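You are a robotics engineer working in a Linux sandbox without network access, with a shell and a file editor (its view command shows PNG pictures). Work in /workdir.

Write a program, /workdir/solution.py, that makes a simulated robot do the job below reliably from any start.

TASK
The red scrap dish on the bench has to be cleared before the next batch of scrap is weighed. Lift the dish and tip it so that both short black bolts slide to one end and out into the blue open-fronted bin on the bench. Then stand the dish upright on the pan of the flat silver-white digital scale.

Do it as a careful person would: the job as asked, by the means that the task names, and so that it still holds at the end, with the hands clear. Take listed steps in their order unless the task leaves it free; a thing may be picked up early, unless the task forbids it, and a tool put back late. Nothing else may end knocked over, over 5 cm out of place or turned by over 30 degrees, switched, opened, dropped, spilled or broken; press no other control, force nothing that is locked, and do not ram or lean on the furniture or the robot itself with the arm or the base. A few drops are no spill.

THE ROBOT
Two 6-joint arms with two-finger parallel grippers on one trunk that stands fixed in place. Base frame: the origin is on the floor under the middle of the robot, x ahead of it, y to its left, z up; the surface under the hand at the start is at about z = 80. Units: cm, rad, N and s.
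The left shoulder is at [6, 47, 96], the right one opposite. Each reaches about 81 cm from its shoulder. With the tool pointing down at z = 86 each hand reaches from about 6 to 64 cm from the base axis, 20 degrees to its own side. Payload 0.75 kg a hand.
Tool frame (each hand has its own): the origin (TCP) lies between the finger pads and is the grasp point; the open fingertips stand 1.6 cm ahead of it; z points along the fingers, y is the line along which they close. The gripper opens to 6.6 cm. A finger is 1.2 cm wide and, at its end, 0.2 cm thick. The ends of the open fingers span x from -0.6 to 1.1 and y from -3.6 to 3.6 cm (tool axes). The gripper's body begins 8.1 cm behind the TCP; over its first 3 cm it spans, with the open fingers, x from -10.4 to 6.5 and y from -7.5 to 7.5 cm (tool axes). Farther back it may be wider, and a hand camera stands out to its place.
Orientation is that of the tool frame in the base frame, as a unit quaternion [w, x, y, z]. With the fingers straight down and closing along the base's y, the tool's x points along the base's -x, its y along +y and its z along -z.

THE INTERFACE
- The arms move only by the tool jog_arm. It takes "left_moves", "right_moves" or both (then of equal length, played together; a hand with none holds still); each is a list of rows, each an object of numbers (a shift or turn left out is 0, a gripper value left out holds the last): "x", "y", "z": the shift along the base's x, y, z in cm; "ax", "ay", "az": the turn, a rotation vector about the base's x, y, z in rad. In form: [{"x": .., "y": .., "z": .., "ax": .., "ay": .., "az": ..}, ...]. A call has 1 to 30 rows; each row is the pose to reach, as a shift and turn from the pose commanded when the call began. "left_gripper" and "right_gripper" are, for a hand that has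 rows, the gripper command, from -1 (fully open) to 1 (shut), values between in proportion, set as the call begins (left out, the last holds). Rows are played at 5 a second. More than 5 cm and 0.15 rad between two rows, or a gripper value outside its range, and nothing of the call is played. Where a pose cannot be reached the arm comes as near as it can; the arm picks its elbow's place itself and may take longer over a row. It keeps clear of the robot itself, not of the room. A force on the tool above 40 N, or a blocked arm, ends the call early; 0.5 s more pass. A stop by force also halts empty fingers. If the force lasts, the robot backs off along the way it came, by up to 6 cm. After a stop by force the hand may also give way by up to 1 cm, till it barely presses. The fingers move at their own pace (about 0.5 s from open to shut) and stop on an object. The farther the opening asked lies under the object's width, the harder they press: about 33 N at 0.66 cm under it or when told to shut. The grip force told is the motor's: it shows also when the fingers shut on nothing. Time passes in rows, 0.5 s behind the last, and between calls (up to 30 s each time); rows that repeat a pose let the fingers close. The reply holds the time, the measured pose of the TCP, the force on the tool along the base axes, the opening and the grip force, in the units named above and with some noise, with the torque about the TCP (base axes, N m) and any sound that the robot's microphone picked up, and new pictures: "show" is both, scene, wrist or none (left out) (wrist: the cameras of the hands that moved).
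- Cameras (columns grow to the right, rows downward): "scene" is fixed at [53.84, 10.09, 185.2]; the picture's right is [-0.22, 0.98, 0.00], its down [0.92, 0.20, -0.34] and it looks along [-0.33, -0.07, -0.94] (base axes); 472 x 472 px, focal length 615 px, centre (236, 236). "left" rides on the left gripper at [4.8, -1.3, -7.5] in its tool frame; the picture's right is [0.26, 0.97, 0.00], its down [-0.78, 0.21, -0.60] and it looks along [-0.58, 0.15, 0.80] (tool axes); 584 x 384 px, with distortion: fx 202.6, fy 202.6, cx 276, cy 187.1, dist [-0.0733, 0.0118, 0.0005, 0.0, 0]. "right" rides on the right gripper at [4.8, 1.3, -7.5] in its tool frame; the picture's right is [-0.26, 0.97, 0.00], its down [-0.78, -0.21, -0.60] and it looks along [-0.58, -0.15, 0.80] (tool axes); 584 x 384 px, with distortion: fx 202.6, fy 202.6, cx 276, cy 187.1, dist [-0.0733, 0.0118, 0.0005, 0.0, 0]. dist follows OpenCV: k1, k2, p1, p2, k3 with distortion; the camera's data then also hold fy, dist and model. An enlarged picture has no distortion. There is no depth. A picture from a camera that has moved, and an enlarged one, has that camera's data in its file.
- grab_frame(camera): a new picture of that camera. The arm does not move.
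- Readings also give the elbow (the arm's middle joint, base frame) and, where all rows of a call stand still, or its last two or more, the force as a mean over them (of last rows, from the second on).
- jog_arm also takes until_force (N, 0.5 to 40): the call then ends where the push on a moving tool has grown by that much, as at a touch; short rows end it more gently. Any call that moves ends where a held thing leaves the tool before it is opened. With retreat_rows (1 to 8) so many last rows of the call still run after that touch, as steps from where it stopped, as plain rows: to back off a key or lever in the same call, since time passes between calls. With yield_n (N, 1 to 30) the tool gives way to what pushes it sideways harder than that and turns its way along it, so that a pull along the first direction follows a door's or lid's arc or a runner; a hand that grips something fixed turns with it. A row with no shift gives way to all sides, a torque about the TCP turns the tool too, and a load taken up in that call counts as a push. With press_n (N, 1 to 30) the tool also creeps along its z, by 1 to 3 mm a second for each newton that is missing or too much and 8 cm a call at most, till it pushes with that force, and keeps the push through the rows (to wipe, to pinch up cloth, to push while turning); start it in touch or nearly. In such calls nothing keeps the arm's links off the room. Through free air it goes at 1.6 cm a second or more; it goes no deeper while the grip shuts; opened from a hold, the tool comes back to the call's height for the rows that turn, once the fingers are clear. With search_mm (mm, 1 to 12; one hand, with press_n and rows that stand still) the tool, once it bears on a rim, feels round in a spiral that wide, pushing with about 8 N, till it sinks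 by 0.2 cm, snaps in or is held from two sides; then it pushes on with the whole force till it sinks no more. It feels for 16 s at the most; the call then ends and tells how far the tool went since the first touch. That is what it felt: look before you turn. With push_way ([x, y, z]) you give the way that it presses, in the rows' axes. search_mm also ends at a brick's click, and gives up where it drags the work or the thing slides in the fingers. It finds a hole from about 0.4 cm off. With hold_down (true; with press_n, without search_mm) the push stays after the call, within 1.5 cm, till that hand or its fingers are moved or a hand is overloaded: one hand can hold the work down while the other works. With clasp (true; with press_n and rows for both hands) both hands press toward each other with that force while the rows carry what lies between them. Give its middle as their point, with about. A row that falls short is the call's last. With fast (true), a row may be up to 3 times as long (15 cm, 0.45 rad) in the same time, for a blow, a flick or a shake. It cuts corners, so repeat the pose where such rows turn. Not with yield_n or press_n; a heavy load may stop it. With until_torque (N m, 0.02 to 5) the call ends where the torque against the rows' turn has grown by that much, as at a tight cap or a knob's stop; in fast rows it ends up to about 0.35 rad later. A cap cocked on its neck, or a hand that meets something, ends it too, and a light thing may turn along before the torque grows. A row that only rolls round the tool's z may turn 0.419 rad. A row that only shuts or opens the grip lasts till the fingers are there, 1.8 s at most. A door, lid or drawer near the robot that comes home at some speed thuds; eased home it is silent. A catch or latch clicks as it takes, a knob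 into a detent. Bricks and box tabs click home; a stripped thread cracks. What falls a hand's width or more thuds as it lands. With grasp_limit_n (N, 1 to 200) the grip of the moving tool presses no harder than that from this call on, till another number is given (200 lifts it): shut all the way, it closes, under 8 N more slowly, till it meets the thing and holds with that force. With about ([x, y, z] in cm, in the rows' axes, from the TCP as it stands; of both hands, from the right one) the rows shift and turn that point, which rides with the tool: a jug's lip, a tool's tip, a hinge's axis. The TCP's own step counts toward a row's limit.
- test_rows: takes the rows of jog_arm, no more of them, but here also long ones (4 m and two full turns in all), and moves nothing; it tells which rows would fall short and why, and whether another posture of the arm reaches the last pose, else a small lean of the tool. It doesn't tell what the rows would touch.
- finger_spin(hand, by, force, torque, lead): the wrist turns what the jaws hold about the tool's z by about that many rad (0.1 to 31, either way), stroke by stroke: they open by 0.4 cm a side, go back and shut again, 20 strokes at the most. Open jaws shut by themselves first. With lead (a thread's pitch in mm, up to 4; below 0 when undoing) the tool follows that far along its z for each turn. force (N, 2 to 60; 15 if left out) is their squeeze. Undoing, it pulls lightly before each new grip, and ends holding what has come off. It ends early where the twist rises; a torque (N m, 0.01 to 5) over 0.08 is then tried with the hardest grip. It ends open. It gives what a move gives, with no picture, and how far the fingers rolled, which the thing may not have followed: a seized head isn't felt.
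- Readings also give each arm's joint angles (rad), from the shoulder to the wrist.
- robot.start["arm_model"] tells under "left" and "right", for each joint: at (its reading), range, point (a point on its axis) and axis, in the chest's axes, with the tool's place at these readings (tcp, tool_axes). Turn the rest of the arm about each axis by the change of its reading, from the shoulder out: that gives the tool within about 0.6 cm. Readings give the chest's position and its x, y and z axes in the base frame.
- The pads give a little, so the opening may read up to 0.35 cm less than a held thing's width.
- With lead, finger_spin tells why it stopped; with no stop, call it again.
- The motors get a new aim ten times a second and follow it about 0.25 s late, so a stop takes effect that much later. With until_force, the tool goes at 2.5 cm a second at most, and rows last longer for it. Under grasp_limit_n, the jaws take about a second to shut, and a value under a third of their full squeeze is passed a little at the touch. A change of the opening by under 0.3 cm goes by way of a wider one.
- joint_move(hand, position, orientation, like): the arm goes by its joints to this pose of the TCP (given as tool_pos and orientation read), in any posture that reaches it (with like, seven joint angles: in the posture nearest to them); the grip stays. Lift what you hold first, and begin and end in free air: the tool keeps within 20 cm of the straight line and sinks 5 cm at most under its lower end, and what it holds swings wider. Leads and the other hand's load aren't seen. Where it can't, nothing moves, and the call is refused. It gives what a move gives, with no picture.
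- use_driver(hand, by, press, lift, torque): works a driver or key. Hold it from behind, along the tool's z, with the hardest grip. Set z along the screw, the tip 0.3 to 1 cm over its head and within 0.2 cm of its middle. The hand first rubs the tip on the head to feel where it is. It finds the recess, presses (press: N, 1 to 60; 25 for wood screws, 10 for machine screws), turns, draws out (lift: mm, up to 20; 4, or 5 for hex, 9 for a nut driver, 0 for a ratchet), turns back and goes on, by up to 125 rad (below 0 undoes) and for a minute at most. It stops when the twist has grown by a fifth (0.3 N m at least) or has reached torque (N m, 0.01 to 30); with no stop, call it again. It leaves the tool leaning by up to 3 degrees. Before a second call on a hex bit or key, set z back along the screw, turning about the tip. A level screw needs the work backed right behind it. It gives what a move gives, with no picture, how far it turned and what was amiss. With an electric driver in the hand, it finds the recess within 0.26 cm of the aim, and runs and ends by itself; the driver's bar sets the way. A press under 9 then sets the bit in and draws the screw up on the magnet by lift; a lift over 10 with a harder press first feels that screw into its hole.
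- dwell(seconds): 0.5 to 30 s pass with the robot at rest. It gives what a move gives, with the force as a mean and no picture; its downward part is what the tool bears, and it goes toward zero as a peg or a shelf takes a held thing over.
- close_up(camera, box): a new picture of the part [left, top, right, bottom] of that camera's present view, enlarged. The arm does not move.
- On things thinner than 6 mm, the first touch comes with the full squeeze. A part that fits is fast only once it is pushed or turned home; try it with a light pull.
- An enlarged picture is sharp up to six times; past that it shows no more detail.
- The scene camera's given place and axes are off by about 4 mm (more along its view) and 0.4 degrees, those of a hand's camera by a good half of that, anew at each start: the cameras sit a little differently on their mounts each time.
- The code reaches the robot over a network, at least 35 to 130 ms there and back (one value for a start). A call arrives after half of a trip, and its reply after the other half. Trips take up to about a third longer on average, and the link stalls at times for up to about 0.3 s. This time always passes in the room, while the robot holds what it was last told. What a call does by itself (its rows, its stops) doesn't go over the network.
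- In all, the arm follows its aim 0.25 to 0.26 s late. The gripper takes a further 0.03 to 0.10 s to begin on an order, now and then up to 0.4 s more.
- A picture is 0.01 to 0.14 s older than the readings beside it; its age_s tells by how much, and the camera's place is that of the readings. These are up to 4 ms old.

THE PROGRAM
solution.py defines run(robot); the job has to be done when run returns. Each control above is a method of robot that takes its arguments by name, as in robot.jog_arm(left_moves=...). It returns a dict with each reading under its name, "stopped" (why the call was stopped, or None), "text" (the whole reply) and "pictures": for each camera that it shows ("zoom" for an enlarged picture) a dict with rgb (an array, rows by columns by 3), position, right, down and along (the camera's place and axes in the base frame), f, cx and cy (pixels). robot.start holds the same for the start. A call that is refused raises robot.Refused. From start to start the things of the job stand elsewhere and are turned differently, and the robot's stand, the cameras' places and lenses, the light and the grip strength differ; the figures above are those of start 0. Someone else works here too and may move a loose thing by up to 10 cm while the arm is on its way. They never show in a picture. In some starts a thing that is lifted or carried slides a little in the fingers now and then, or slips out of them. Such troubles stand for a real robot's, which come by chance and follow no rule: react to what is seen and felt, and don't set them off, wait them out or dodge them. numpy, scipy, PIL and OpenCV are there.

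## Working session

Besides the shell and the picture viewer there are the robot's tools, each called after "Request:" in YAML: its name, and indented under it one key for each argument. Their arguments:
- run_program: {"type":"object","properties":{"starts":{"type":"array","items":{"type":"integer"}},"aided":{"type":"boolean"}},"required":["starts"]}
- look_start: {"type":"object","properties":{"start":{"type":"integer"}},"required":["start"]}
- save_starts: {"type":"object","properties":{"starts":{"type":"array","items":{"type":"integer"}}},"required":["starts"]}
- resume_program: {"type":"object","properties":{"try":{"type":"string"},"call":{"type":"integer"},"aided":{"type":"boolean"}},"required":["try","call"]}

Start 0 reads:
clock: 0.0
left_tool_pos: [25.72, 13.46, 113.16]
left_orientation: [-0.003, 0.001, 1.0, 0.004]
left_contact_force: [0.1, 0.1, 0.3]
left_torque: [-0.01, -0.04, 0.01]
left_gripper_width: 6.6
left_gripper_force: 0.0
left_joint angles: [1.038, 0.147, 0.0, 1.143, 0.002, 1.862, 1.037]
left_elbow: [11.28, 38.23, 124.6]
right_tool_pos: [28.52, -5.55, 113.08]
right_orientation: [-0.003, -0.001, 1.0, -0.006]
right_contact_force: [0.4, 1.6, 0.7]
right_torque: [-0.01, -0.02, -0.01]
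right_gripper_width: 6.59
right_gripper_force: 0.1
right_joint angles: [1.073, 0.6, 0.0, 0.421, 0.002, 2.135, 1.072]
right_elbow: [16.46, -27.88, 117.22]
chest position: [0.0, -0.01, 96.01]
chest axes: [[1.0, -0.0002, 0.0], [0.0002, 1.0, 0.0], [0.0, 0.0, 1.0]]
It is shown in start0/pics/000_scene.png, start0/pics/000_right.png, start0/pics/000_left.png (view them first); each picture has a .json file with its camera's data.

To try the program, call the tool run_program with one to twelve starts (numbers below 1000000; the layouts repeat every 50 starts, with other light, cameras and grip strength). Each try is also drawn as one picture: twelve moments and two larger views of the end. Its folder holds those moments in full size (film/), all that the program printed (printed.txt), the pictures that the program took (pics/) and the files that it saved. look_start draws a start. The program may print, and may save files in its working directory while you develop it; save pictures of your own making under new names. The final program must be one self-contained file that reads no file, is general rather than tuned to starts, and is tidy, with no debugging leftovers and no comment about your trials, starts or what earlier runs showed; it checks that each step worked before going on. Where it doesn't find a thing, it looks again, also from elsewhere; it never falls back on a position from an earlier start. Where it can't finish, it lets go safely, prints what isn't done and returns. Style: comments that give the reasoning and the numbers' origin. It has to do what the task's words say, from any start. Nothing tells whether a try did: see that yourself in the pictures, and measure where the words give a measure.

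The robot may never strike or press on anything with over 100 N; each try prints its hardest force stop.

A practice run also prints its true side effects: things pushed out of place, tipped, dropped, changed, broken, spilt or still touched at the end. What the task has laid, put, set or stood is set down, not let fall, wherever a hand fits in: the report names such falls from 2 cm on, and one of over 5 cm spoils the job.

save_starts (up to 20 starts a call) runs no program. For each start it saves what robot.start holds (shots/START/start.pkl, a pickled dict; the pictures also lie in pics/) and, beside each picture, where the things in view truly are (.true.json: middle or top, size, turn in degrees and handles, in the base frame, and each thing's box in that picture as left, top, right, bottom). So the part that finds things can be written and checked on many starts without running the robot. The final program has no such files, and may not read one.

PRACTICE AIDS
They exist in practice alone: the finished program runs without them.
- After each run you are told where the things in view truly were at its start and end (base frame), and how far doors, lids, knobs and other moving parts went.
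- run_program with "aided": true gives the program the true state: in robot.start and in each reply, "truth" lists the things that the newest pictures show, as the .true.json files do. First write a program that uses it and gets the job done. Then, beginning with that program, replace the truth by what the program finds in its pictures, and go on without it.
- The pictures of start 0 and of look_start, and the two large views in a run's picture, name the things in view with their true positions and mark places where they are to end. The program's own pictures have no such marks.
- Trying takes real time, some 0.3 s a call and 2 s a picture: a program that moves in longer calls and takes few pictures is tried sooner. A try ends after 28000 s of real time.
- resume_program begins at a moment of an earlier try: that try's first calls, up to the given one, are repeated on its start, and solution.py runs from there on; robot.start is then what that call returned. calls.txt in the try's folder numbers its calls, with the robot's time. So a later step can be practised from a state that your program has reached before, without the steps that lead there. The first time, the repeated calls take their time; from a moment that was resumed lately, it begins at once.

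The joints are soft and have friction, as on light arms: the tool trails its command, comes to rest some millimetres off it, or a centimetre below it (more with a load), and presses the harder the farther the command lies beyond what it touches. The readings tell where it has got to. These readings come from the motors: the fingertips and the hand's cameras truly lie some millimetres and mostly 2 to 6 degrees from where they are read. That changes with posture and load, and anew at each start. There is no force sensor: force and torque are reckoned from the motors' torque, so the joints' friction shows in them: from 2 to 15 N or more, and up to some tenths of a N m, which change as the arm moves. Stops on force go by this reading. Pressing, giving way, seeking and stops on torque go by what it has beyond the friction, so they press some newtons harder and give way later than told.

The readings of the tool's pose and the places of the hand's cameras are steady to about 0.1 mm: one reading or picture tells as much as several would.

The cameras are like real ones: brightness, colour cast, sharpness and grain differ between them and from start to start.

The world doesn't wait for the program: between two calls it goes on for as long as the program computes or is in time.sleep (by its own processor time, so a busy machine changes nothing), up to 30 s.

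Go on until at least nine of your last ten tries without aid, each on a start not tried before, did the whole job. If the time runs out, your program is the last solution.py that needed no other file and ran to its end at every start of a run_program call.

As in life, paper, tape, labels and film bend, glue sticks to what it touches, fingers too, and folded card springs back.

```bash
cd /workdir; ls -laR . | head -50; cat start0/pics/*.json; nproc; free -g
```

```text
.:
total 16
drwxr-xr-x  4 agent agent 4096 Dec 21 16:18 .
drwxr-xr-x 22 root  root  4096 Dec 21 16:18 ..
drwxr-xr-x  2 agent agent 4096 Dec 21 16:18 pics
drwxr-xr-x  3 agent agent 4096 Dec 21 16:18 start0

./pics:
total 8
drwxr-xr-x 2 agent agent 4096 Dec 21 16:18 .
drwxr-xr-x 4 agent agent 4096 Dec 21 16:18 ..

./start0:
total 12
drwxr-xr-x 3 agent agent 4096 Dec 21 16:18 .
drwxr-xr-x 4 agent agent 4096 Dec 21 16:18 ..
drwxr-xr-x 2 agent agent 4096 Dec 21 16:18 pics

./start0/pics:
total 952
drwxr-xr-x 2 agent agent   4096 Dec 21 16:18 .
drwxr-xr-x 3 agent agent   4096 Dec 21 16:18 ..
-rw-r--r-- 1 agent agent    270 Jan  1  1970 000_left.json
-rw-r--r-- 1 agent agent 333109 Jan  1  1970 000_left.png
-rw-r--r-- 1 agent agent    272 Jan  1  1970 000_right.json
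-rw-r--r-- 1 agent agent 304080 Jan  1  1970 000_right.png
-rw-r--r-- 1 agent agent    194 Jan  1  1970 000_scene.json
-rw-r--r-- 1 agent agent 308536 Jan  1  1970 000_scene.png
{"position": [21.03, 12.12, 120.77], "right": [-0.254, 0.9671, 0.0107], "down": [0.7795, 0.1981, 0.5942], "along": [0.5727, 0.1593, -0.8043], "f": 202.6, "cx": 276.0, "cy": 187.1, "fy": 202.6, "dist": [-0.0733, 0.0118, 0.0005, 0.0, 0], "model": "radial", "age_s": 0.049}{"position": [23.83, -4.16, 120.61], "right": [0.2549, 0.9669, -0.012], "down": [0.7802, -0.1982, 0.5933], "along": [0.5712, -0.1606, -0.8049], "f": 202.6, "cx": 276.0, "cy": 187.1, "fy": 202.6, "dist": [-0.0733, 0.0118, 0.0005, 0.0, 0], "model": "radial", "age_s": 0.046}{"position": [53.84, 10.09, 185.2], "right": [-0.217, 0.9762, 0.0], "down": [0.9188, 0.2043, -0.3379], "along": [-0.3298, -0.0733, -0.9412], "f": 614.8, "cx": 236.0, "cy": 236.0, "age_s": 0.101}2
               total        used        free      shared  buff/cache   available
Mem:               3           0           3           0           0           3
Swap:              0           0           0
```

View /workdir/start0/pics/000_scene.png

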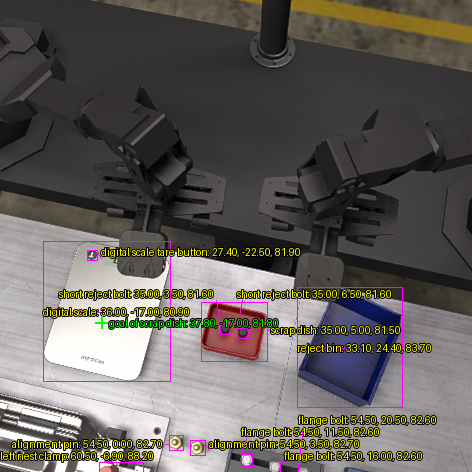

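View /workdir/start0/pics/000_right.png

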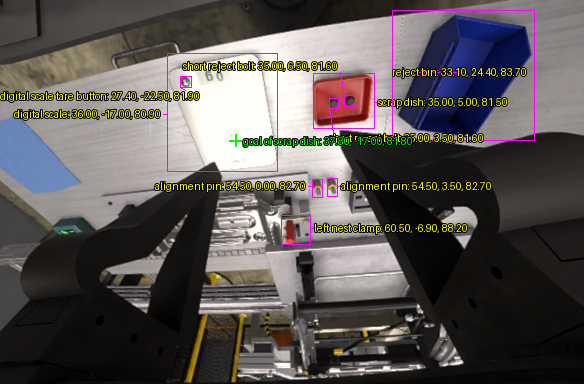

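View /workdir/start0/pics/000_left.png

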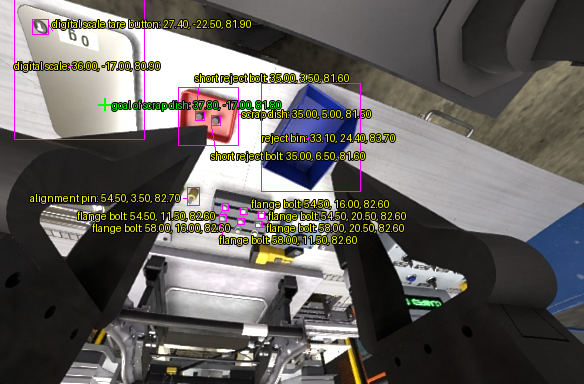

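Request:
save_starts:
  starts: [0,1,2,3,4,5,6,7,8,9,10,11,12,13,14,15,16,17,18,19]

```text
shots/0: start.pkl, pics/000_scene.true.json, pics/000_right.true.json, pics/000_left.true.json
shots/1: start.pkl, pics/000_scene.true.json, pics/000_right.true.json, pics/000_left.true.json
shots/2: start.pkl, pics/000_scene.true.json, pics/000_right.true.json, pics/000_left.true.json
shots/3: start.pkl, pics/000_scene.true.json, pics/000_right.true.json, pics/000_left.true.json
shots/4: start.pkl, pics/000_scene.true.json, pics/000_right.true.json, pics/000_left.true.json
shots/5: start.pkl, pics/000_scene.true.json, pics/000_right.true.json, pics/000_left.true.json
shots/6: start.pkl, pics/000_scene.true.json, pics/000_right.true.json, pics/000_left.true.json
shots/7: start.pkl, pics/000_scene.true.json, pics/000_right.true.json, pics/000_left.true.json
shots/8: start.pkl, pics/000_scene.true.json, pics/000_right.true.json, pics/000_left.true.json
shots/9: start.pkl, pics/000_scene.true.json, pics/000_right.true.json, pics/000_left.true.json
shots/10: start.pkl, pics/000_scene.true.json, pics/000_right.true.json, pics/000_left.true.json
shots/11: start.pkl, pics/000_scene.true.json, pics/000_right.true.json, pics/000_left.true.json
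shots/12: start.pkl, pics/000_scene.true.json, pics/000_right.true.json, pics/000_left.true.json
shots/13: start.pkl, pics/000_scene.true.json, pics/000_right.true.json, pics/000_left.true.json
shots/14: start.pkl, pics/000_scene.true.json, pics/000_right.true.json, pics/000_left.true.json
shots/15: start.pkl, pics/000_scene.true.json, pics/000_right.true.json, pics/000_left.true.json
shots/16: start.pkl, pics/000_scene.true.json, pics/000_right.true.json, pics/000_left.true.json
shots/17: start.pkl, pics/000_scene.true.json, pics/000_right.true.json, pics/000_left.true.json
shots/18: start.pkl, pics/000_scene.true.json, pics/000_right.true.json, pics/000_left.true.json
shots/19: start.pkl, pics/000_scene.true.json, pics/000_right.true.json, pics/000_left.true.json
```

```bash
cd /workdir; ls shots/0 shots/0/pics; cat shots/0/pics/000_scene.true.json; python3 -c "
import pickle
d=pickle.load(open('shots/0/start.pkl','rb'))
for k,v in d.items():
    if k=='pictures':
        for c,p in v.items(): print(c,{a:(b if a!='rgb' else b.shape) for a,b in p.items()})
    else: print(k,repr(v))
"; python3 -V; python3 -c "import cv2,scipy,numpy;print(cv2.__version__,scipy.__version__,numpy.__version__)"; pip list 2>/dev/null
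```

```text
shots/0:
pics
start.pkl

shots/0/pics:
000_left.json
000_left.png
000_left.true.json
000_right.json
000_right.png
000_right.true.json
000_scene.json
000_scene.png
000_scene.true.json
{"time_s": 0.0, "things": [{"name": "scrap dish", "centre": [35.0, 5.0, 81.5], "size": [10.0, 8.0, 3.0], "yaw": -90.0, "tilt": 0, "foot_top_z": [80.0, 83.0], "box": [201, 302, 267, 361]}, {"name": "reject bin", "centre": [33.1, 24.4, 83.7], "size": [11.5, 16.5, 7.5], "yaw": -103.0, "tilt": 0, "foot_top_z": [80.0, 87.5], "box": [297, 287, 402, 407]}, {"name": "short reject bolt", "centre": [35.0, 6.5, 81.6], "size": [1.8, 1.5, 2.5], "yaw": -90.0, "tilt": 0, "foot_top_z": [80.4, 82.9], "box": [237, 328, 248, 338]}, {"name": "short reject bolt", "centre": [35.0, 3.5, 81.6], "size": [1.8, 1.5, 2.5], "yaw": -90.0, "tilt": 0, "foot_top_z": [80.4, 82.9], "box": [220, 324, 231, 334]}, {"name": "digital scale pan", "top": [37.8, -17.0, 81.8], "size": [14.6, 14.0], "yaw": -90.0}, {"name": "digital scale", "centre": [36.0, -17.0, 80.9], "size": [17.0, 22.0, 1.8], "yaw": -90.0, "tilt": 0, "foot_top_z": [80.0, 81.8], "box": [43, 241, 170, 381]}, {"name": "digital scale tare button", "centre": [27.4, -22.5, 81.9], "handles": [[27.4, -22.5, 82.1]], "moves": "slides", "axis": [0.0, 0.0, -1.0], "now": -0.0, "shut_open": [0.0, 0.2], "box": [87, 250, 97, 260]}, {"name": "left nest clamp", "centre": [60.5, -6.9, 88.2], "handles": [[60.5, -7.6, 90.4]], "moves": "turns", "axis": [0.0, 0.0, -1.0], "pivot": [60.5, -3.6, 86.2], "now": 0.0, "shut_open": [0.0, 100.0], "box": [99, 462, 143, 472]}, {"name": "alignment pin", "centre": [54.5, 0.0, 82.7], "size": [2.2, 1.9, 5.4], "yaw": -70.0, "tilt": 180, "foot_top_z": [80.0, 85.4], "box": [169, 435, 183, 450]}, {"name": "alignment pin", "centre": [54.5, 3.5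, 82.7], "size": [2.2, 1.9, 5.4], "yaw": -90.0, "tilt": 180, "foot_top_z": [80.0, 85.4], "box": [190, 440, 205, 455]}, {"name": "flange bolt", "centre": [54.5, 16.0, 82.6], "size": [1.8, 1.5, 3.4], "yaw": -67.0, "tilt": 0, "foot_top_z": [80.9, 84.3], "box": [269, 461, 280, 472]}, {"name": "flange bolt", "centre": [54.5, 11.5, 82.6], "size": [1.8, 1.5, 3.4], "yaw": -44.0, "tilt": 0, "foot_top_z": [80.9, 84.3], "box": [241, 454, 252, 466]}, {"name": "flange bolt", "centre": [54.5, 20.5, 82.6], "size": [1.8, 1.5, 3.4], "yaw": -90.0, "tilt": 0, "foot_top_z": [80.9, 84.3], "box": [298, 467, 309, 472]}, {"name": "flange bolt", "centre": [58.0, 16.0, 82.6], "size": [1.8, 1.5, 3.4], "yaw": 2.0, "tilt": 0, "foot_top_z": [80.9, 84.3]}, {"name": "flange bolt", "centre": [58.0, 11.5, 82.6], "size": [1.8, 1.5, 3.4], "yaw": 25.0, "tilt": 0, "foot_top_z": [80.9, 84.3]}, {"name": "flange bolt", "centre": [58.0, 20.5, 82.6], "size": [1.8, 1.5, 3.4], "yaw": -21.0, "tilt": 0, "foot_top_z": [80.9, 84.3]}]}stopped None
text 'clock: 0.0\nleft_tool_pos: [25.72, 13.46, 113.16]\nleft_orientation: [-0.003, 0.001, 1.0, 0.004]\nleft_contact_force: [0.1, 0.1, 0.3]\nleft_torque: [-0.01, -0.04, 0.01]\nleft_gripper_width: 6.6\nleft_gripper_force: 0.0\nleft_joint angles: [1.038, 0.147, 0.0, 1.143, 0.002, 1.862, 1.037]\nleft_elbow: [11.28, 38.23, 124.6]\nright_tool_pos: [28.52, -5.55, 113.08]\nright_orientation: [-0.003, -0.001, 1.0, -0.006]\nright_contact_force: [0.4, 1.6, 0.7]\nright_torque: [-0.01, -0.02, -0.01]\nright_gripper_width: 6.59\nright_gripper_force: 0.1\nright_joint angles: [1.073, 0.6, 0.0, 0.421, 0.002, 2.135, 1.072]\nright_elbow: [16.46, -27.88, 117.22]\nchest position: [0.0, -0.01, 96.01]\nchest axes: [[1.0, -0.0002, 0.0], [0.0002, 1.0, 0.0], [0.0, 0.0, 1.0]]'
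clock 0.0
left_tool_pos [25.72, 13.46, 113.16]
left_orientation [-0.003, 0.001, 1.0, 0.004]
left_contact_force [0.1, 0.1, 0.3]
left_torque [-0.01, -0.04, 0.01]
left_gripper_width 6.6
left_gripper_force 0.0
left_joint angles [1.038, 0.147, 0.0, 1.143, 0.002, 1.862, 1.037]
left_elbow [11.28, 38.23, 124.6]
right_tool_pos [28.52, -5.55, 113.08]
right_orientation [-0.003, -0.001, 1.0, -0.006]
right_contact_force [0.4, 1.6, 0.7]
right_torque [-0.01, -0.02, -0.01]
right_gripper_width 6.59
right_gripper_force 0.1
right_joint angles [1.073, 0.6, 0.0, 0.421, 0.002, 2.135, 1.072]
right_elbow [16.46, -27.88, 117.22]
chest position [0.0, -0.01, 96.01]
chest axes [[1.0, -0.0002, 0.0], [0.0002, 1.0, 0.0], [0.0, 0.0, 1.0]]
scene {'position': array([ 53.84,  10.09, 185.2 ]), 'right': array([-0.217 ,  0.9762,  0.    ]), 'down': array([ 0.9188,  0.2043, -0.3379]), 'along': array([-0.3298, -0.0733, -0.9412]), 'f': 614.8, 'cx': 236.0, 'cy': 236.0, 'age_s': 0.101, 'rgb': (472, 472, 3)}
right {'position': array([ 23.83,  -4.16, 120.61]), 'right': array([ 0.2549,  0.9669, -0.012 ]), 'down': array([ 0.7802, -0.1982,  0.5933]), 'along': array([ 0.5712, -0.1606, -0.8049]), 'f': 202.6, 'cx': 276.0, 'cy': 187.1, 'fy': 202.6, 'dist': array([-0.0733,  0.0118,  0.0005,  0.    ,  0.    ]), 'model': 'radial', 'age_s': 0.046, 'rgb': (384, 584, 3)}
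left {'position': array([ 21.03,  12.12, 120.77]), 'right': array([-0.254 ,  0.9671,  0.0107]), 'down': array([0.7795, 0.1981, 0.5942]), 'along': array([ 0.5727,  0.1593, -0.8043]), 'f': 202.6, 'cx': 276.0, 'cy': 187.1, 'fy': 202.6, 'dist': array([-0.0733,  0.0118,  0.0005,  0.    ,  0.    ]), 'model': 'radial', 'age_s': 0.049, 'rgb': (384, 584, 3)}
arm_model {'left': {'at': [1.03847, 0.14661, 0.0, 1.14302, 0.00105, 1.86227, 1.03603], 'range': [[-3.05433, 3.05433], [-1.81514, 1.22173], [0.0, 0.0], [0.03491, 3.10669], [-3.05433, 3.05433], [-1.8326, 2.19911], [-3.05433, 3.05433]], 'point': [[6.0, 47.0, -4.8], [6.0, 47.0, 0.0], [6.0, 47.0, 0.0], [11.21, 38.15, 28.81], [20.97, 21.59, 34.36], [25.84, 13.31, 37.13], [25.78, 13.4, 26.66]], 'axis': [[0.0, 0.0, -1.0], [0.8617, 0.5075, 0.0], [0.0, 0.0, 0.0], [0.8617, 0.5075, 0.0], [-0.4876, 0.8278, -0.2774], [0.8618, 0.5072, -0.0011], [0.0062, -0.0084, 0.9999]], 'slides': [False, False, False, False, False, False, False], 'tcp': [25.73, 13.48, 17.16], 'tool_axes': [[-1.0, 0.002, 0.0054], [0.0021, 1.0, 0.0084], [-0.0054, 0.0084, -1.0]]}, 'right': {'at': [1.0732, 0.60092, 0.0, 0.42028, 0.00105, 2.13401, 1.07163], 'range': [[-3.05433, 3.05433], [-1.81514, 1.22173], [0.0, 0.0], [0.03491, 3.10669], [-3.05433, 3.05433], [-1.8326, 2.19911], [-3.05433, 3.05433]], 'point': [[6.0, -47.0, -4.81], [6.0, -47.0, 0.0], [6.0, -47.0, 0.0], [16.44, -27.78, 21.38], [24.58, -12.79, 31.83], [28.65, -5.3, 37.05], [28.57, -5.42, 26.58]], 'axis': [[0.0, 0.0, 1.0], [-0.8788, 0.4772, 0.0], [0.0, 0.0, 0.0], [-0.8788, 0.4772, 0.0], [0.407, 0.7493, 0.5224], [-0.879, 0.4767, 0.0009], [-0.0073, -0.0116, -0.9999]], 'slides': [False, False, False, False, False, False, False], 'tcp': [28.51, -5.53, 17.08], 'tool_axes': [[-1.0, -0.0014, 0.0066], [-0.0015, 0.9999, -0.0116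], [-0.0066, -0.0116, -0.9999]]}}
Python 3.13.15
4.12.0 1.16.1 2.3.5
```

```bash
cd /workdir; mkdir -p dev; cat > dev/mont.py <<'E'
import sys,cv2,numpy as np
def mont(files,cols,out,scale=1.0,labels=None):
    ims=[cv2.imread(f) if isinstance(f,str) else f for f in files]
    h=max(i.shape[0] for i in ims);w=max(i.shape[1] for i in ims)
    rows=(len(ims)+cols-1)//cols
    M=np.zeros((rows*h,cols*w,3),np.uint8)
    for k,i in enumerate(ims):
        i=i.copy()
        if labels: cv2.putText(i,str(labels[k]),(5,22),0,0.7,(0,255,255),2)
        M[k//cols*h:k//cols*h+i.shape[0],k%cols*w:k%cols*w+i.shape[1]]=i
    if scale!=1: M=cv2.resize(M,None,fx=scale,fy=scale,interpolation=cv2.INTER_AREA if scale<1 else cv2.INTER_CUBIC)
    cv2.imwrite(out,M)
if __name__=='__main__':
    mont(sys.argv[4:],int(sys.argv[2]),sys.argv[1],float(sys.argv[3]),[f.split('/')[-1][:-4] for f in sys.argv[4:]])
E
python3 -c "
import sys;sys.path.insert(0,'dev')
from mont import *
mont([f'shots/{i}/pics/000_scene.png' for i in range(12)],4,'dev/m.png',1,list(range(12)))
"
python3 -c "
import json
for i in range(20):
    t={}
    for c in ['scene','left','right']:
        d=json.load(open(f'shots/{i}/pics/000_{c}.true.json'))
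        print(i,c,str(d)[:100]) if i==0 else 0
"
```

```text
0 scene {'time_s': 0.0, 'things': [{'name': 'scrap dish', 'centre': [35.0, 5.0, 81.5], 'size': [10.0, 8.0, 3
0 left {'time_s': 0.0, 'things': [{'name': 'scrap dish', 'centre': [35.0, 5.0, 81.5], 'size': [10.0, 8.0, 3
0 right {'time_s': 0.0, 'things': [{'name': 'scrap dish', 'centre': [35.0, 5.0, 81.5], 'size': [10.0, 8.0, 3
```

View /workdir/dev/m.png

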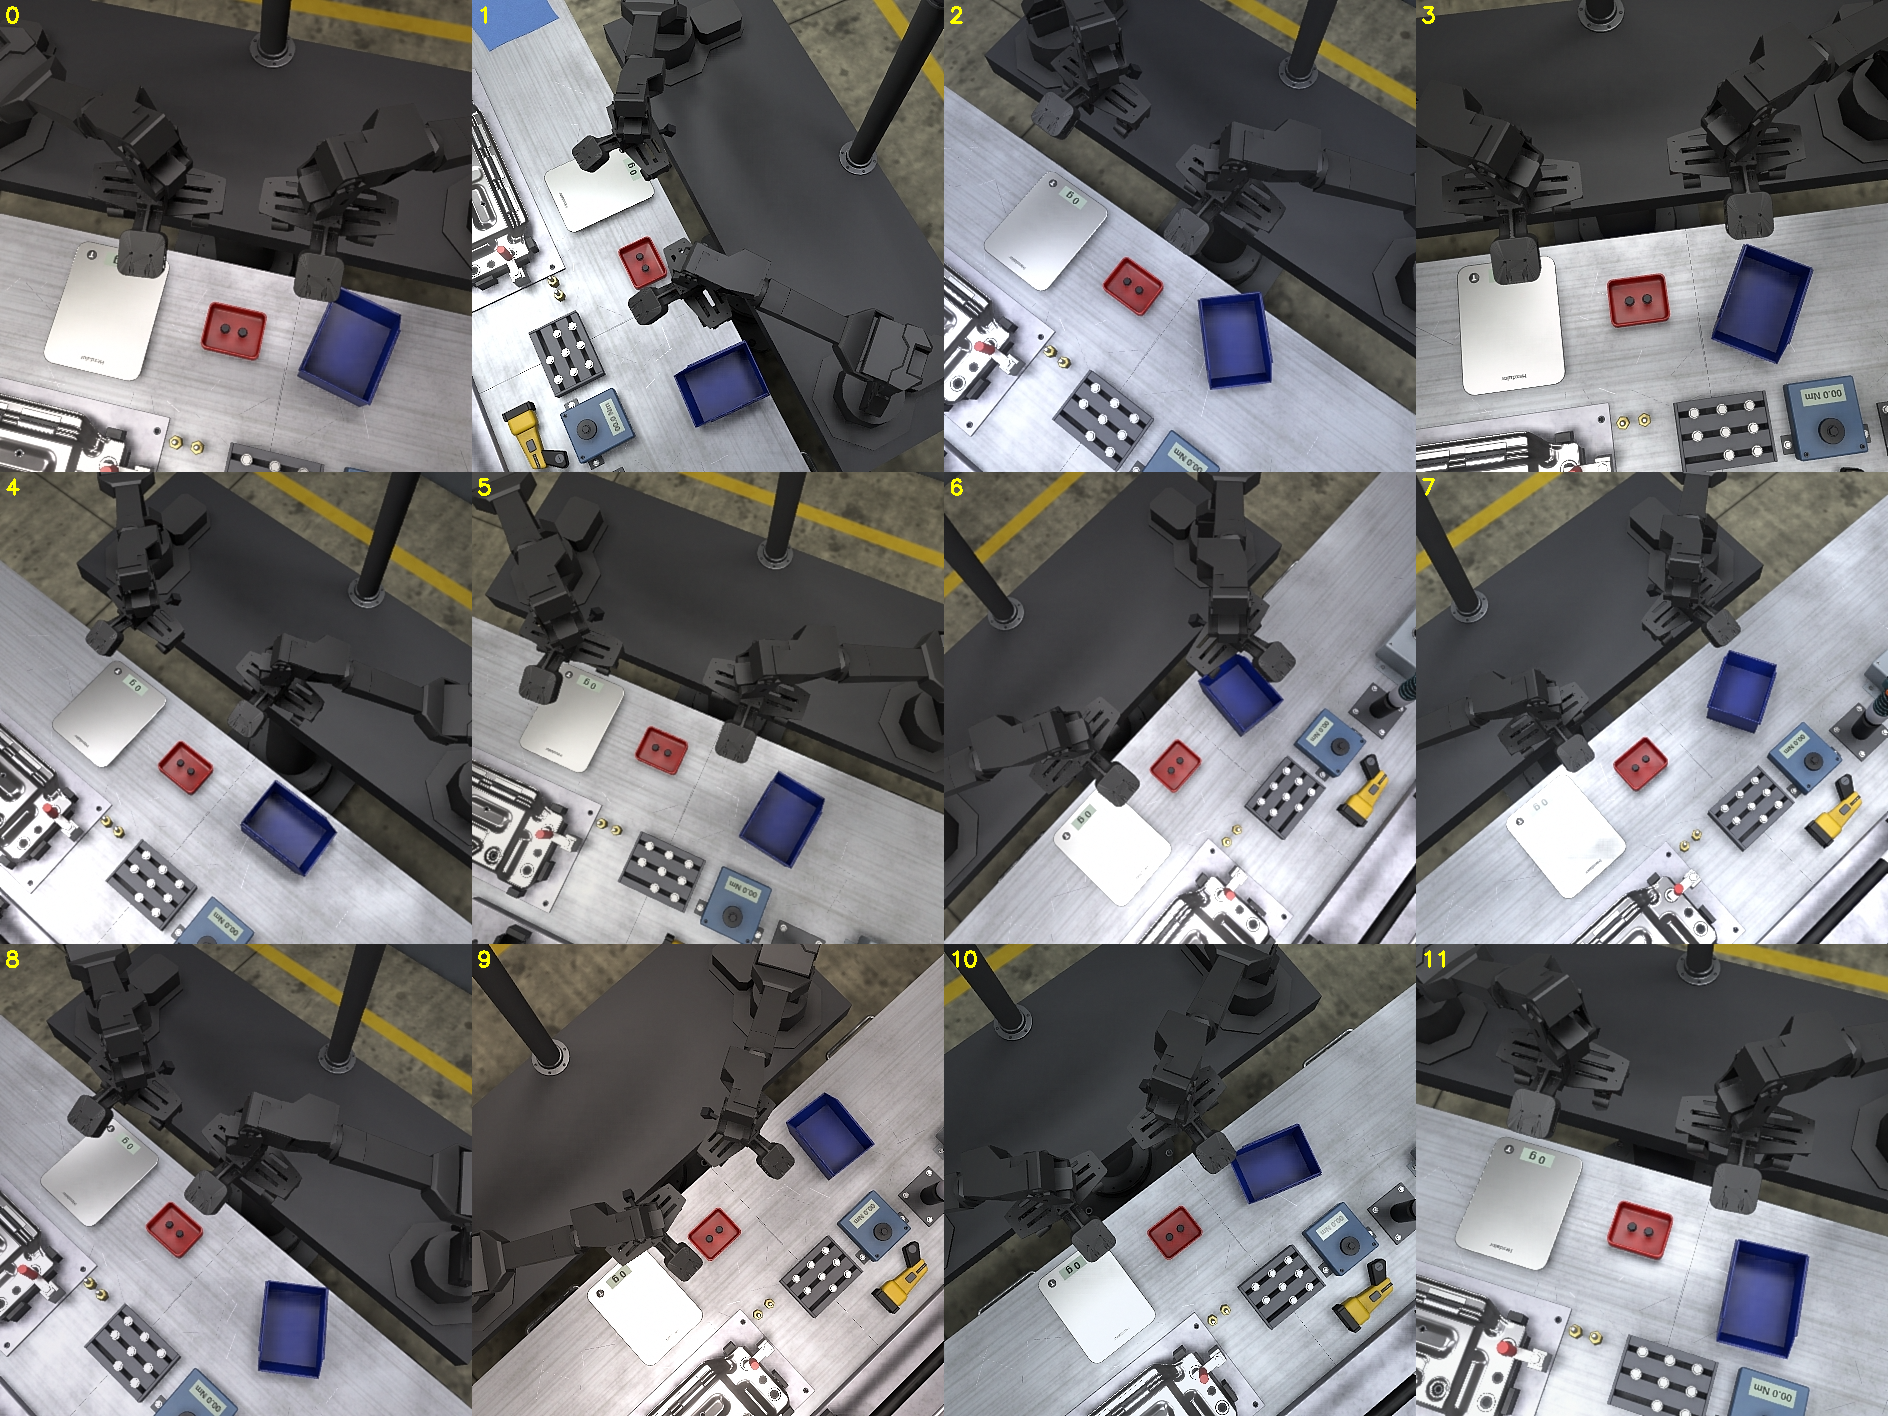

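```bash
cd /workdir; cat > dev/tab.py <<'E'
import json,pickle,sys,os
for i in sorted(int(x) for x in os.listdir('shots')):
    t={}
    for c in ['scene','left','right']:
        d=json.load(open(f'shots/{i}/pics/000_{c}.true.json'))
        for th in d['things']:
            if th['name']=='short reject bolt': t.setdefault('bolts',set()).add((tuple(th['centre']),th['tilt']))
            else: t[th['name']]=th
    s=pickle.load(open(f'shots/{i}/start.pkl','rb'))
    g=lambda n:(t[n].get('centre',t[n].get('top')),t[n]['yaw'],t[n]['size']) if n in t else None
    print(i,'dish',g('scrap dish'),'bin',g('reject bin'),'pan',g('digital scale pan'))
    print('    L',s['left_tool_pos'],s['left_orientation'],'R',s['right_tool_pos'],'chest',s['chest position'],s['arm_model']['left']['point'][1],'cam',s['pictures']['scene']['position'],s['pictures']['scene']['f'],s['pictures']['left']['f'])
E
python3 dev/tab.py
```

```text
0 dish ([35.0, 5.0, 81.5], -90.0, [10.0, 8.0, 3.0]) bin ([33.1, 24.4, 83.7], -103.0, [11.5, 16.5, 7.5]) pan ([37.8, -17.0, 81.8], -90.0, [14.6, 14.0])
    L [25.72, 13.46, 113.16] [-0.003, 0.001, 1.0, 0.004] R [28.52, -5.55, 113.08] chest [0.0, -0.01, 96.01] [6.0, 47.0, 0.0] cam [ 53.84  10.09 185.2 ] 614.8 202.6
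1 dish ([35.0, 0.0, 81.5], -90.0, [10.0, 8.0, 3.0]) bin ([31.8, 31.8, 83.7], 87.0, [11.5, 16.5, 7.5]) pan ([37.8, -22.0, 81.8], -90.0, [14.6, 14.0])
    L [29.89, 19.04, 113.22] [-0.003, 0.0, 1.0, 0.003] R [27.79, -8.52, 113.1] chest [-0.01, -0.01, 96.02] [6.0, 47.0, 0.0] cam [ 40.56  42.39 222.36] 648.4 202.6
2 dish ([40.0, 0.0, 81.5], -90.0, [10.0, 8.0, 3.0]) bin ([37.4, 22.4, 83.7], 133.0, [11.5, 16.5, 7.5]) pan ([42.8, -22.0, 81.8], -90.0, [14.6, 14.0])
    L [27.17, 10.25, 113.12] [-0.003, 0.001, 1.0, 0.005] R [25.67, -13.39, 113.16] chest [-0.01, 0.0, 96.0] [6.0, 47.0, 0.0] cam [ 54.16  22.02 186.37] 534.7 202.6
3 dish ([35.0, 0.0, 81.5], -90.0, [10.0, 8.0, 3.0]) bin ([38.8, 20.0, 83.7], 61.0, [11.5, 16.5, 7.5]) pan ([37.8, -22.0, 81.8], -90.0, [14.6, 14.0])
    L [25.92, 13.19, 113.18] [-0.002, 0.001, 1.0, 0.005] R [26.42, -11.91, 113.17] chest [-0.0, 0.01, 96.0] [6.0, 47.0, 0.0] cam [ 52.04  -0.63 186.4 ] 617.2 202.6
4 dish ([40.0, -5.0, 81.5], -90.0, [10.0, 8.0, 3.0]) bin ([36.9, 20.8, 83.7], -179.0, [11.5, 16.5, 7.5]) pan ([42.8, -27.0, 81.8], -90.0, [14.6, 14.0])
    L [27.79, 8.44, 113.06] [-0.003, 0.0, 1.0, 0.005] R [30.99, -17.13, 113.12] chest [-0.01, 0.0, 95.98] [6.0, 47.0, 0.0] cam [ 67.02  31.15 217.45] 648.4 202.6
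5 dish ([35.0, -5.0, 81.5], -90.0, [10.0, 8.0, 3.0]) bin ([38.0, 24.8, 83.7], -98.0, [11.5, 16.5, 7.5]) pan ([37.8, -27.0, 81.8], -90.0, [14.6, 14.0])
    L [27.13, 10.4, 113.09] [-0.003, 0.001, 1.0, 0.006] R [30.65, -17.77, 113.17] chest [0.01, 0.01, 96.01] [6.0, 47.0, 0.0] cam [ 49.94  13.23 188.8 ] 482.0 202.6
6 dish ([35.0, 0.0, 81.5], -90.0, [10.0, 8.0, 3.0]) bin ([34.7, 22.4, 83.7], -100.0, [11.5, 16.5, 7.5]) pan ([37.8, -22.0, 81.8], -90.0, [14.6, 14.0])
    L [31.16, 17.03, 113.12] [-0.003, 0.001, 1.0, 0.004] R [26.82, -11.12, 113.14] chest [-0.02, -0.02, 96.0] [6.0, 47.0, 0.0] cam [ 45.1  -10.73 187.96] 465.5 202.6
7 dish ([35.0, 5.0, 81.5], -90.0, [10.0, 8.0, 3.0]) bin ([37.5, 33.5, 83.7], -151.0, [11.5, 16.5, 7.5]) pan ([37.8, -17.0, 81.8], -90.0, [14.6, 14.0])
    L [28.64, 20.88, 115.86] [-0.003, 0.001, 1.0, 0.003] R [27.77, -8.51, 113.12] chest [-0.0, 0.01, 96.0] [6.0, 47.0, 0.0] cam [ 66.1  -18.57 219.13] 648.4 202.6
8 dish ([35.0, 0.0, 81.5], -90.0, [10.0, 8.0, 3.0]) bin ([34.8, 31.4, 83.7], 124.0, [11.5, 16.5, 7.5]) pan ([37.8, -22.0, 81.8], -90.0, [14.6, 14.0])
    L [26.21, 12.57, 113.13] [-0.003, 0.0, 1.0, 0.005] R [27.9, -8.08, 113.16] chest [0.0, 0.01, 96.0] [6.0, 47.0, 0.0] cam [ 49.91  30.7  188.19] 525.2 202.6
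9 dish ([35.0, 0.0, 81.5], -90.0, [10.0, 8.0, 3.0]) bin ([36.1, 34.2, 83.7], -95.0, [11.5, 16.5, 7.5]) pan ([37.8, -22.0, 81.8], -90.0, [14.6, 14.0])
    L [26.05, 12.8, 113.1] [-0.003, 0.001, 1.0, 0.005] R [27.76, -8.59, 113.03] chest [-0.01, 0.0, 96.0] [6.0, 47.0, 0.0] cam [ 41.31  -7.41 228.15] 648.4 202.6
10 dish ([40.0, 0.0, 81.5], -90.0, [10.0, 8.0, 3.0]) bin ([41.6, 25.7, 83.7], -15.0, [11.5, 16.5, 7.5]) pan ([42.8, -22.0, 81.8], -90.0, [14.6, 14.0])
    L [27.21, 10.13, 113.12] [-0.002, 0.001, 1.0, 0.005] R [26.8, -11.0, 113.12] chest [-0.0, 0.01, 96.01] [6.0, 47.0, 0.0] cam [ 44.63  -2.3  191.53] 498.5 202.6
11 dish ([35.0, 5.0, 81.5], -90.0, [10.0, 8.0, 3.0]) bin ([41.1, 27.5, 83.7], 93.0, [11.5, 16.5, 7.5]) pan ([37.8, -17.0, 81.8], -90.0, [14.6, 14.0])
    L [31.07, 17.09, 113.21] [-0.001, 0.001, 1.0, 0.004] R [28.5, -5.47, 113.03] chest [-0.02, -0.01, 96.0] [6.0, 47.0, 0.0] cam [ 61.95  15.27 182.17] 600.9 202.6
12 dish ([35.0, 5.0, 81.5], -90.0, [10.0, 8.0, 3.0]) bin ([41.9, 33.8, 83.7], 163.0, [11.5, 16.5, 7.5]) pan ([37.8, -17.0, 81.8], -90.0, [14.6, 14.0])
    L [28.5, 21.09, 113.17] [-0.003, 0.001, 1.0, 0.004] R [28.56, -5.42, 113.11] chest [0.0, -0.0, 96.0] [6.0, 47.0, 0.0] cam [ 52.54  17.9  225.42] 648.4 202.6
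13 dish ([35.0, 0.0, 81.5], -90.0, [10.0, 8.0, 3.0]) bin ([29.3, 31.4, 83.7], -13.0, [11.5, 16.5, 7.5]) pan ([37.8, -22.0, 81.8], -90.0, [14.6, 14.0])
    L [29.84, 19.06, 116.52] [-0.002, 0.0, 1.0, 0.003] R [28.19, -6.86, 113.06] chest [0.0, 0.02, 95.99] [6.0, 47.0, 0.0] cam [ 50.29  30.55 188.52] 500.7 202.6
14 dish ([40.0, 5.0, 81.5], -90.0, [10.0, 8.0, 3.0]) bin ([38.4, 31.0, 83.7], 145.0, [11.5, 16.5, 7.5]) pan ([42.8, -17.0, 81.8], -90.0, [14.6, 14.0])
    L [29.16, 20.2, 113.23] [-0.003, 0.0, 1.0, 0.004] R [28.56, -5.11, 113.0] chest [-0.0, -0.02, 96.0] [6.0, 47.0, 0.0] cam [ 55.08  -3.86 189.13] 526.1 202.6
15 dish ([35.0, -5.0, 81.5], -90.0, [10.0, 8.0, 3.0]) bin ([38.4, 21.5, 83.7], 156.0, [11.5, 16.5, 7.5]) pan ([37.8, -27.0, 81.8], -90.0, [14.6, 14.0])
    L [27.93, 7.97, 113.01] [-0.003, 0.001, 1.0, 0.006] R [29.45, -19.73, 116.16] chest [-0.0, -0.01, 96.0] [6.0, 47.0, 0.0] cam [ 61.48 -12.28 185.43] 521.8 202.6
16 dish ([35.0, 0.0, 81.5], -90.0, [10.0, 8.0, 3.0]) bin ([39.7, 29.7, 83.7], 129.0, [11.5, 16.5, 7.5]) pan ([37.8, -22.0, 81.8], -90.0, [14.6, 14.0])
    L [31.19, 16.91, 113.11] [-0.003, 0.0, 1.0, 0.004] R [27.59, -8.99, 113.05] chest [0.01, 0.01, 96.0] [6.0, 47.0, 0.0] cam [ 60.84  19.81 186.31] 533.1 202.6
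17 dish ([35.0, 0.0, 81.5], -90.0, [10.0, 8.0, 3.0]) bin ([38.8, 23.1, 83.7], 173.0, [11.5, 16.5, 7.5]) pan ([37.8, -22.0, 81.8], -90.0, [14.6, 14.0])
    L [27.28, 9.93, 113.09] [-0.003, 0.001, 1.0, 0.005] R [25.83, -13.2, 115.4] chest [-0.01, 0.01, 96.0] [6.0, 47.0, 0.0] cam [ 49.95 -10.46 187.51] 522.6 202.6
18 dish ([40.0, 5.0, 81.5], -90.0, [10.0, 8.0, 3.0]) bin ([46.1, 24.1, 83.7], 166.0, [11.5, 16.5, 7.5]) pan ([42.8, -17.0, 81.8], -90.0, [14.6, 14.0])
    L [29.82, 19.14, 113.1] [-0.004, 0.001, 1.0, 0.005] R [26.93, -10.58, 113.1] chest [-0.0, 0.0, 96.01] [6.0, 47.0, 0.0] cam [ 54.47   6.14 186.88] 624.7 202.6
19 dish ([35.0, 0.0, 81.5], -90.0, [10.0, 8.0, 3.0]) bin ([42.9, 15.7, 83.7], 3.0, [11.5, 16.5, 7.5]) pan ([37.8, -22.0, 81.8], -90.0, [14.6, 14.0])
    L [27.93, 8.08, 113.02] [-0.003, 0.002, 1.0, 0.005] R [25.84, -13.2, 113.18] chest [-0.01, 0.01, 96.01] [6.0, 47.0, 0.0] cam [ 54.97 -13.57 182.97] 566.3 202.6
```

Request:
look_start:
  start: 1

```text
clock: 0.0
left_tool_pos: [29.89, 19.04, 113.22]
left_orientation: [-0.003, 0.0, 1.0, 0.003]
left_contact_force: [0.5, 0.0, 0.2]
left_torque: [0.05, -0.01, -0.02]
left_gripper_width: 6.59
left_gripper_force: 0.0
left_joint angles: [0.862, 0.066, 0.0, 1.246, 0.002, 1.838, 0.862]
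left_elbow: [11.39, 41.31, 125.33]
right_tool_pos: [27.79, -8.52, 113.1]
right_orientation: [-0.003, 0.0, 1.0, -0.005]
right_contact_force: [0.3, -0.9, -1.0]
right_torque: [0.02, -0.05, -0.01]
right_gripper_width: 6.6
right_gripper_force: 0.1
right_joint angles: [1.056, 0.386, 0.0, 0.792, 0.0, 1.976, 1.054]
right_elbow: [14.18, -32.64, 121.68]
chest position: [-0.01, -0.01, 96.02]
chest axes: [[1.0, -0.0002, 0.0], [0.0002, 1.0, 0.0], [0.0, 0.0, 1.0]]
pictures: runs/002_start1/pics/000_scene.png, runs/002_start1/pics/000_right.png, runs/002_start1/pics/000_left.png
```

View /workdir/runs/002_start1/pics/000_scene.png

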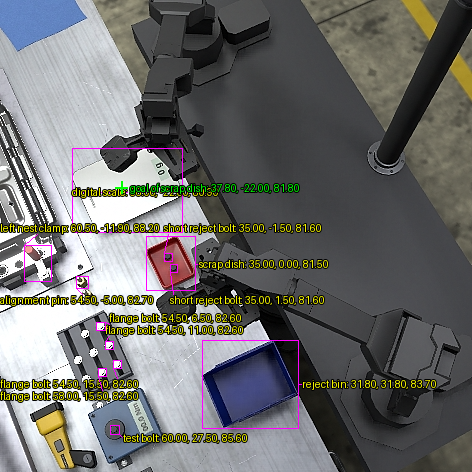

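```bash
cd /workdir; python3 -c "
import sys;sys.path.insert(0,'dev')
from mont import *
mont([f'shots/{i}/pics/000_{c}.png' for i in [0,1,6,7,9,19] for c in ['left','right']],3,'dev/m.png',1,[f'{i}{c}' for i in [0,1,6,7,9,19] for c in 'LR'])
"
```

```text
(no output)
```

View /workdir/dev/m.png

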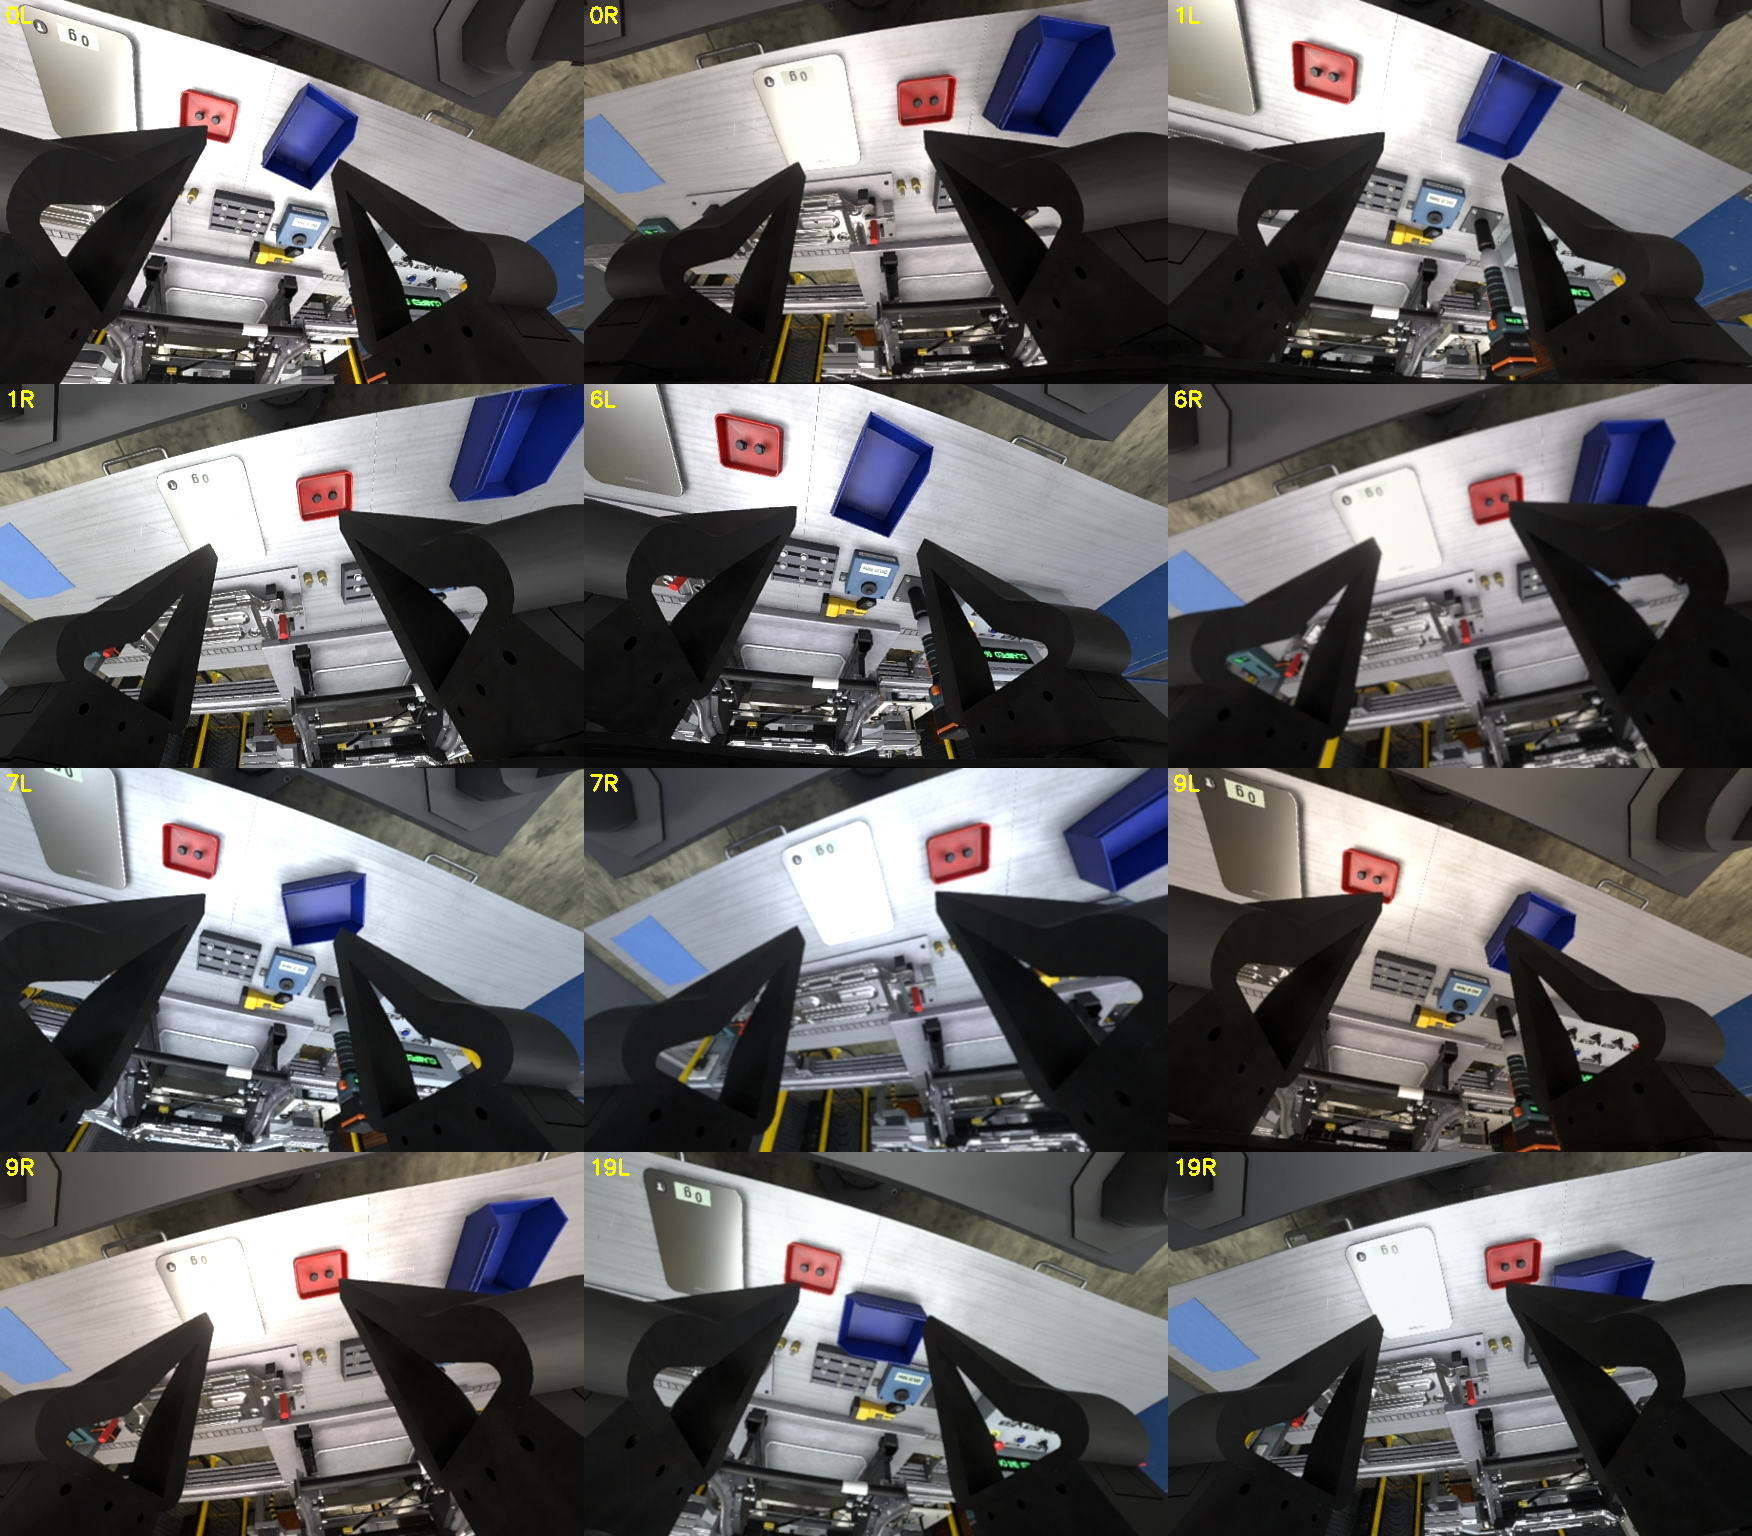

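```bash
cd /workdir; cat > solution.py <<'E'
import numpy as np, pickle
def proj(p,X):
    d=np.array(X)-p['position']
    return p['cx']+p['f']*d@p['right']/(d@p['along']),p['cy']+p['f']*d@p['down']/(d@p['along'])
def run(robot):
    s=robot.start
    print(s['truth'])
    for cam,X,h in [('scene',(35,5,81.5),40),('scene',(33,24,83),65),('scene',(36,-17,81),85),('right',(35,5,81.5),40),('left',(35,5,81.5),40)]:
        u,v=proj(s['pictures'][cam],X)
        r=robot.close_up(camera=cam,box=[int(u-h),int(v-h),int(u+h),int(v+h)])
        print(r['text'],{k:(v if k!='rgb' else v.shape) for k,v in r['pictures']['zoom'].items()},r.keys())
    r=robot.jog_arm(left_moves=[{'x':1.0*i,'y':1.5*i,'z':-1.0*i} for i in range(1,7)],show='both')
    print(r['text']);print(r.keys())
    r=robot.test_rows(left_moves=[{'y':-40,'z':-10}])
    print(r)
    r=robot.jog_arm(right_moves=[{'x':0.5*i,'y':0.5*i,'z':-2.0*i,'ax':0.05*i} for i in range(1,9)],right_gripper=1,show='both')
    print(r['text'])
    u,v=proj(r['pictures']['right'],(35,5,81.5));h=60
    r=robot.close_up(camera='right',box=[int(u-h),max(0,int(v-h)),int(u+h),int(v+h)])
    r=robot.grab_frame(camera='left')
    print(r['text'])
E
```

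```text
(no output)
```

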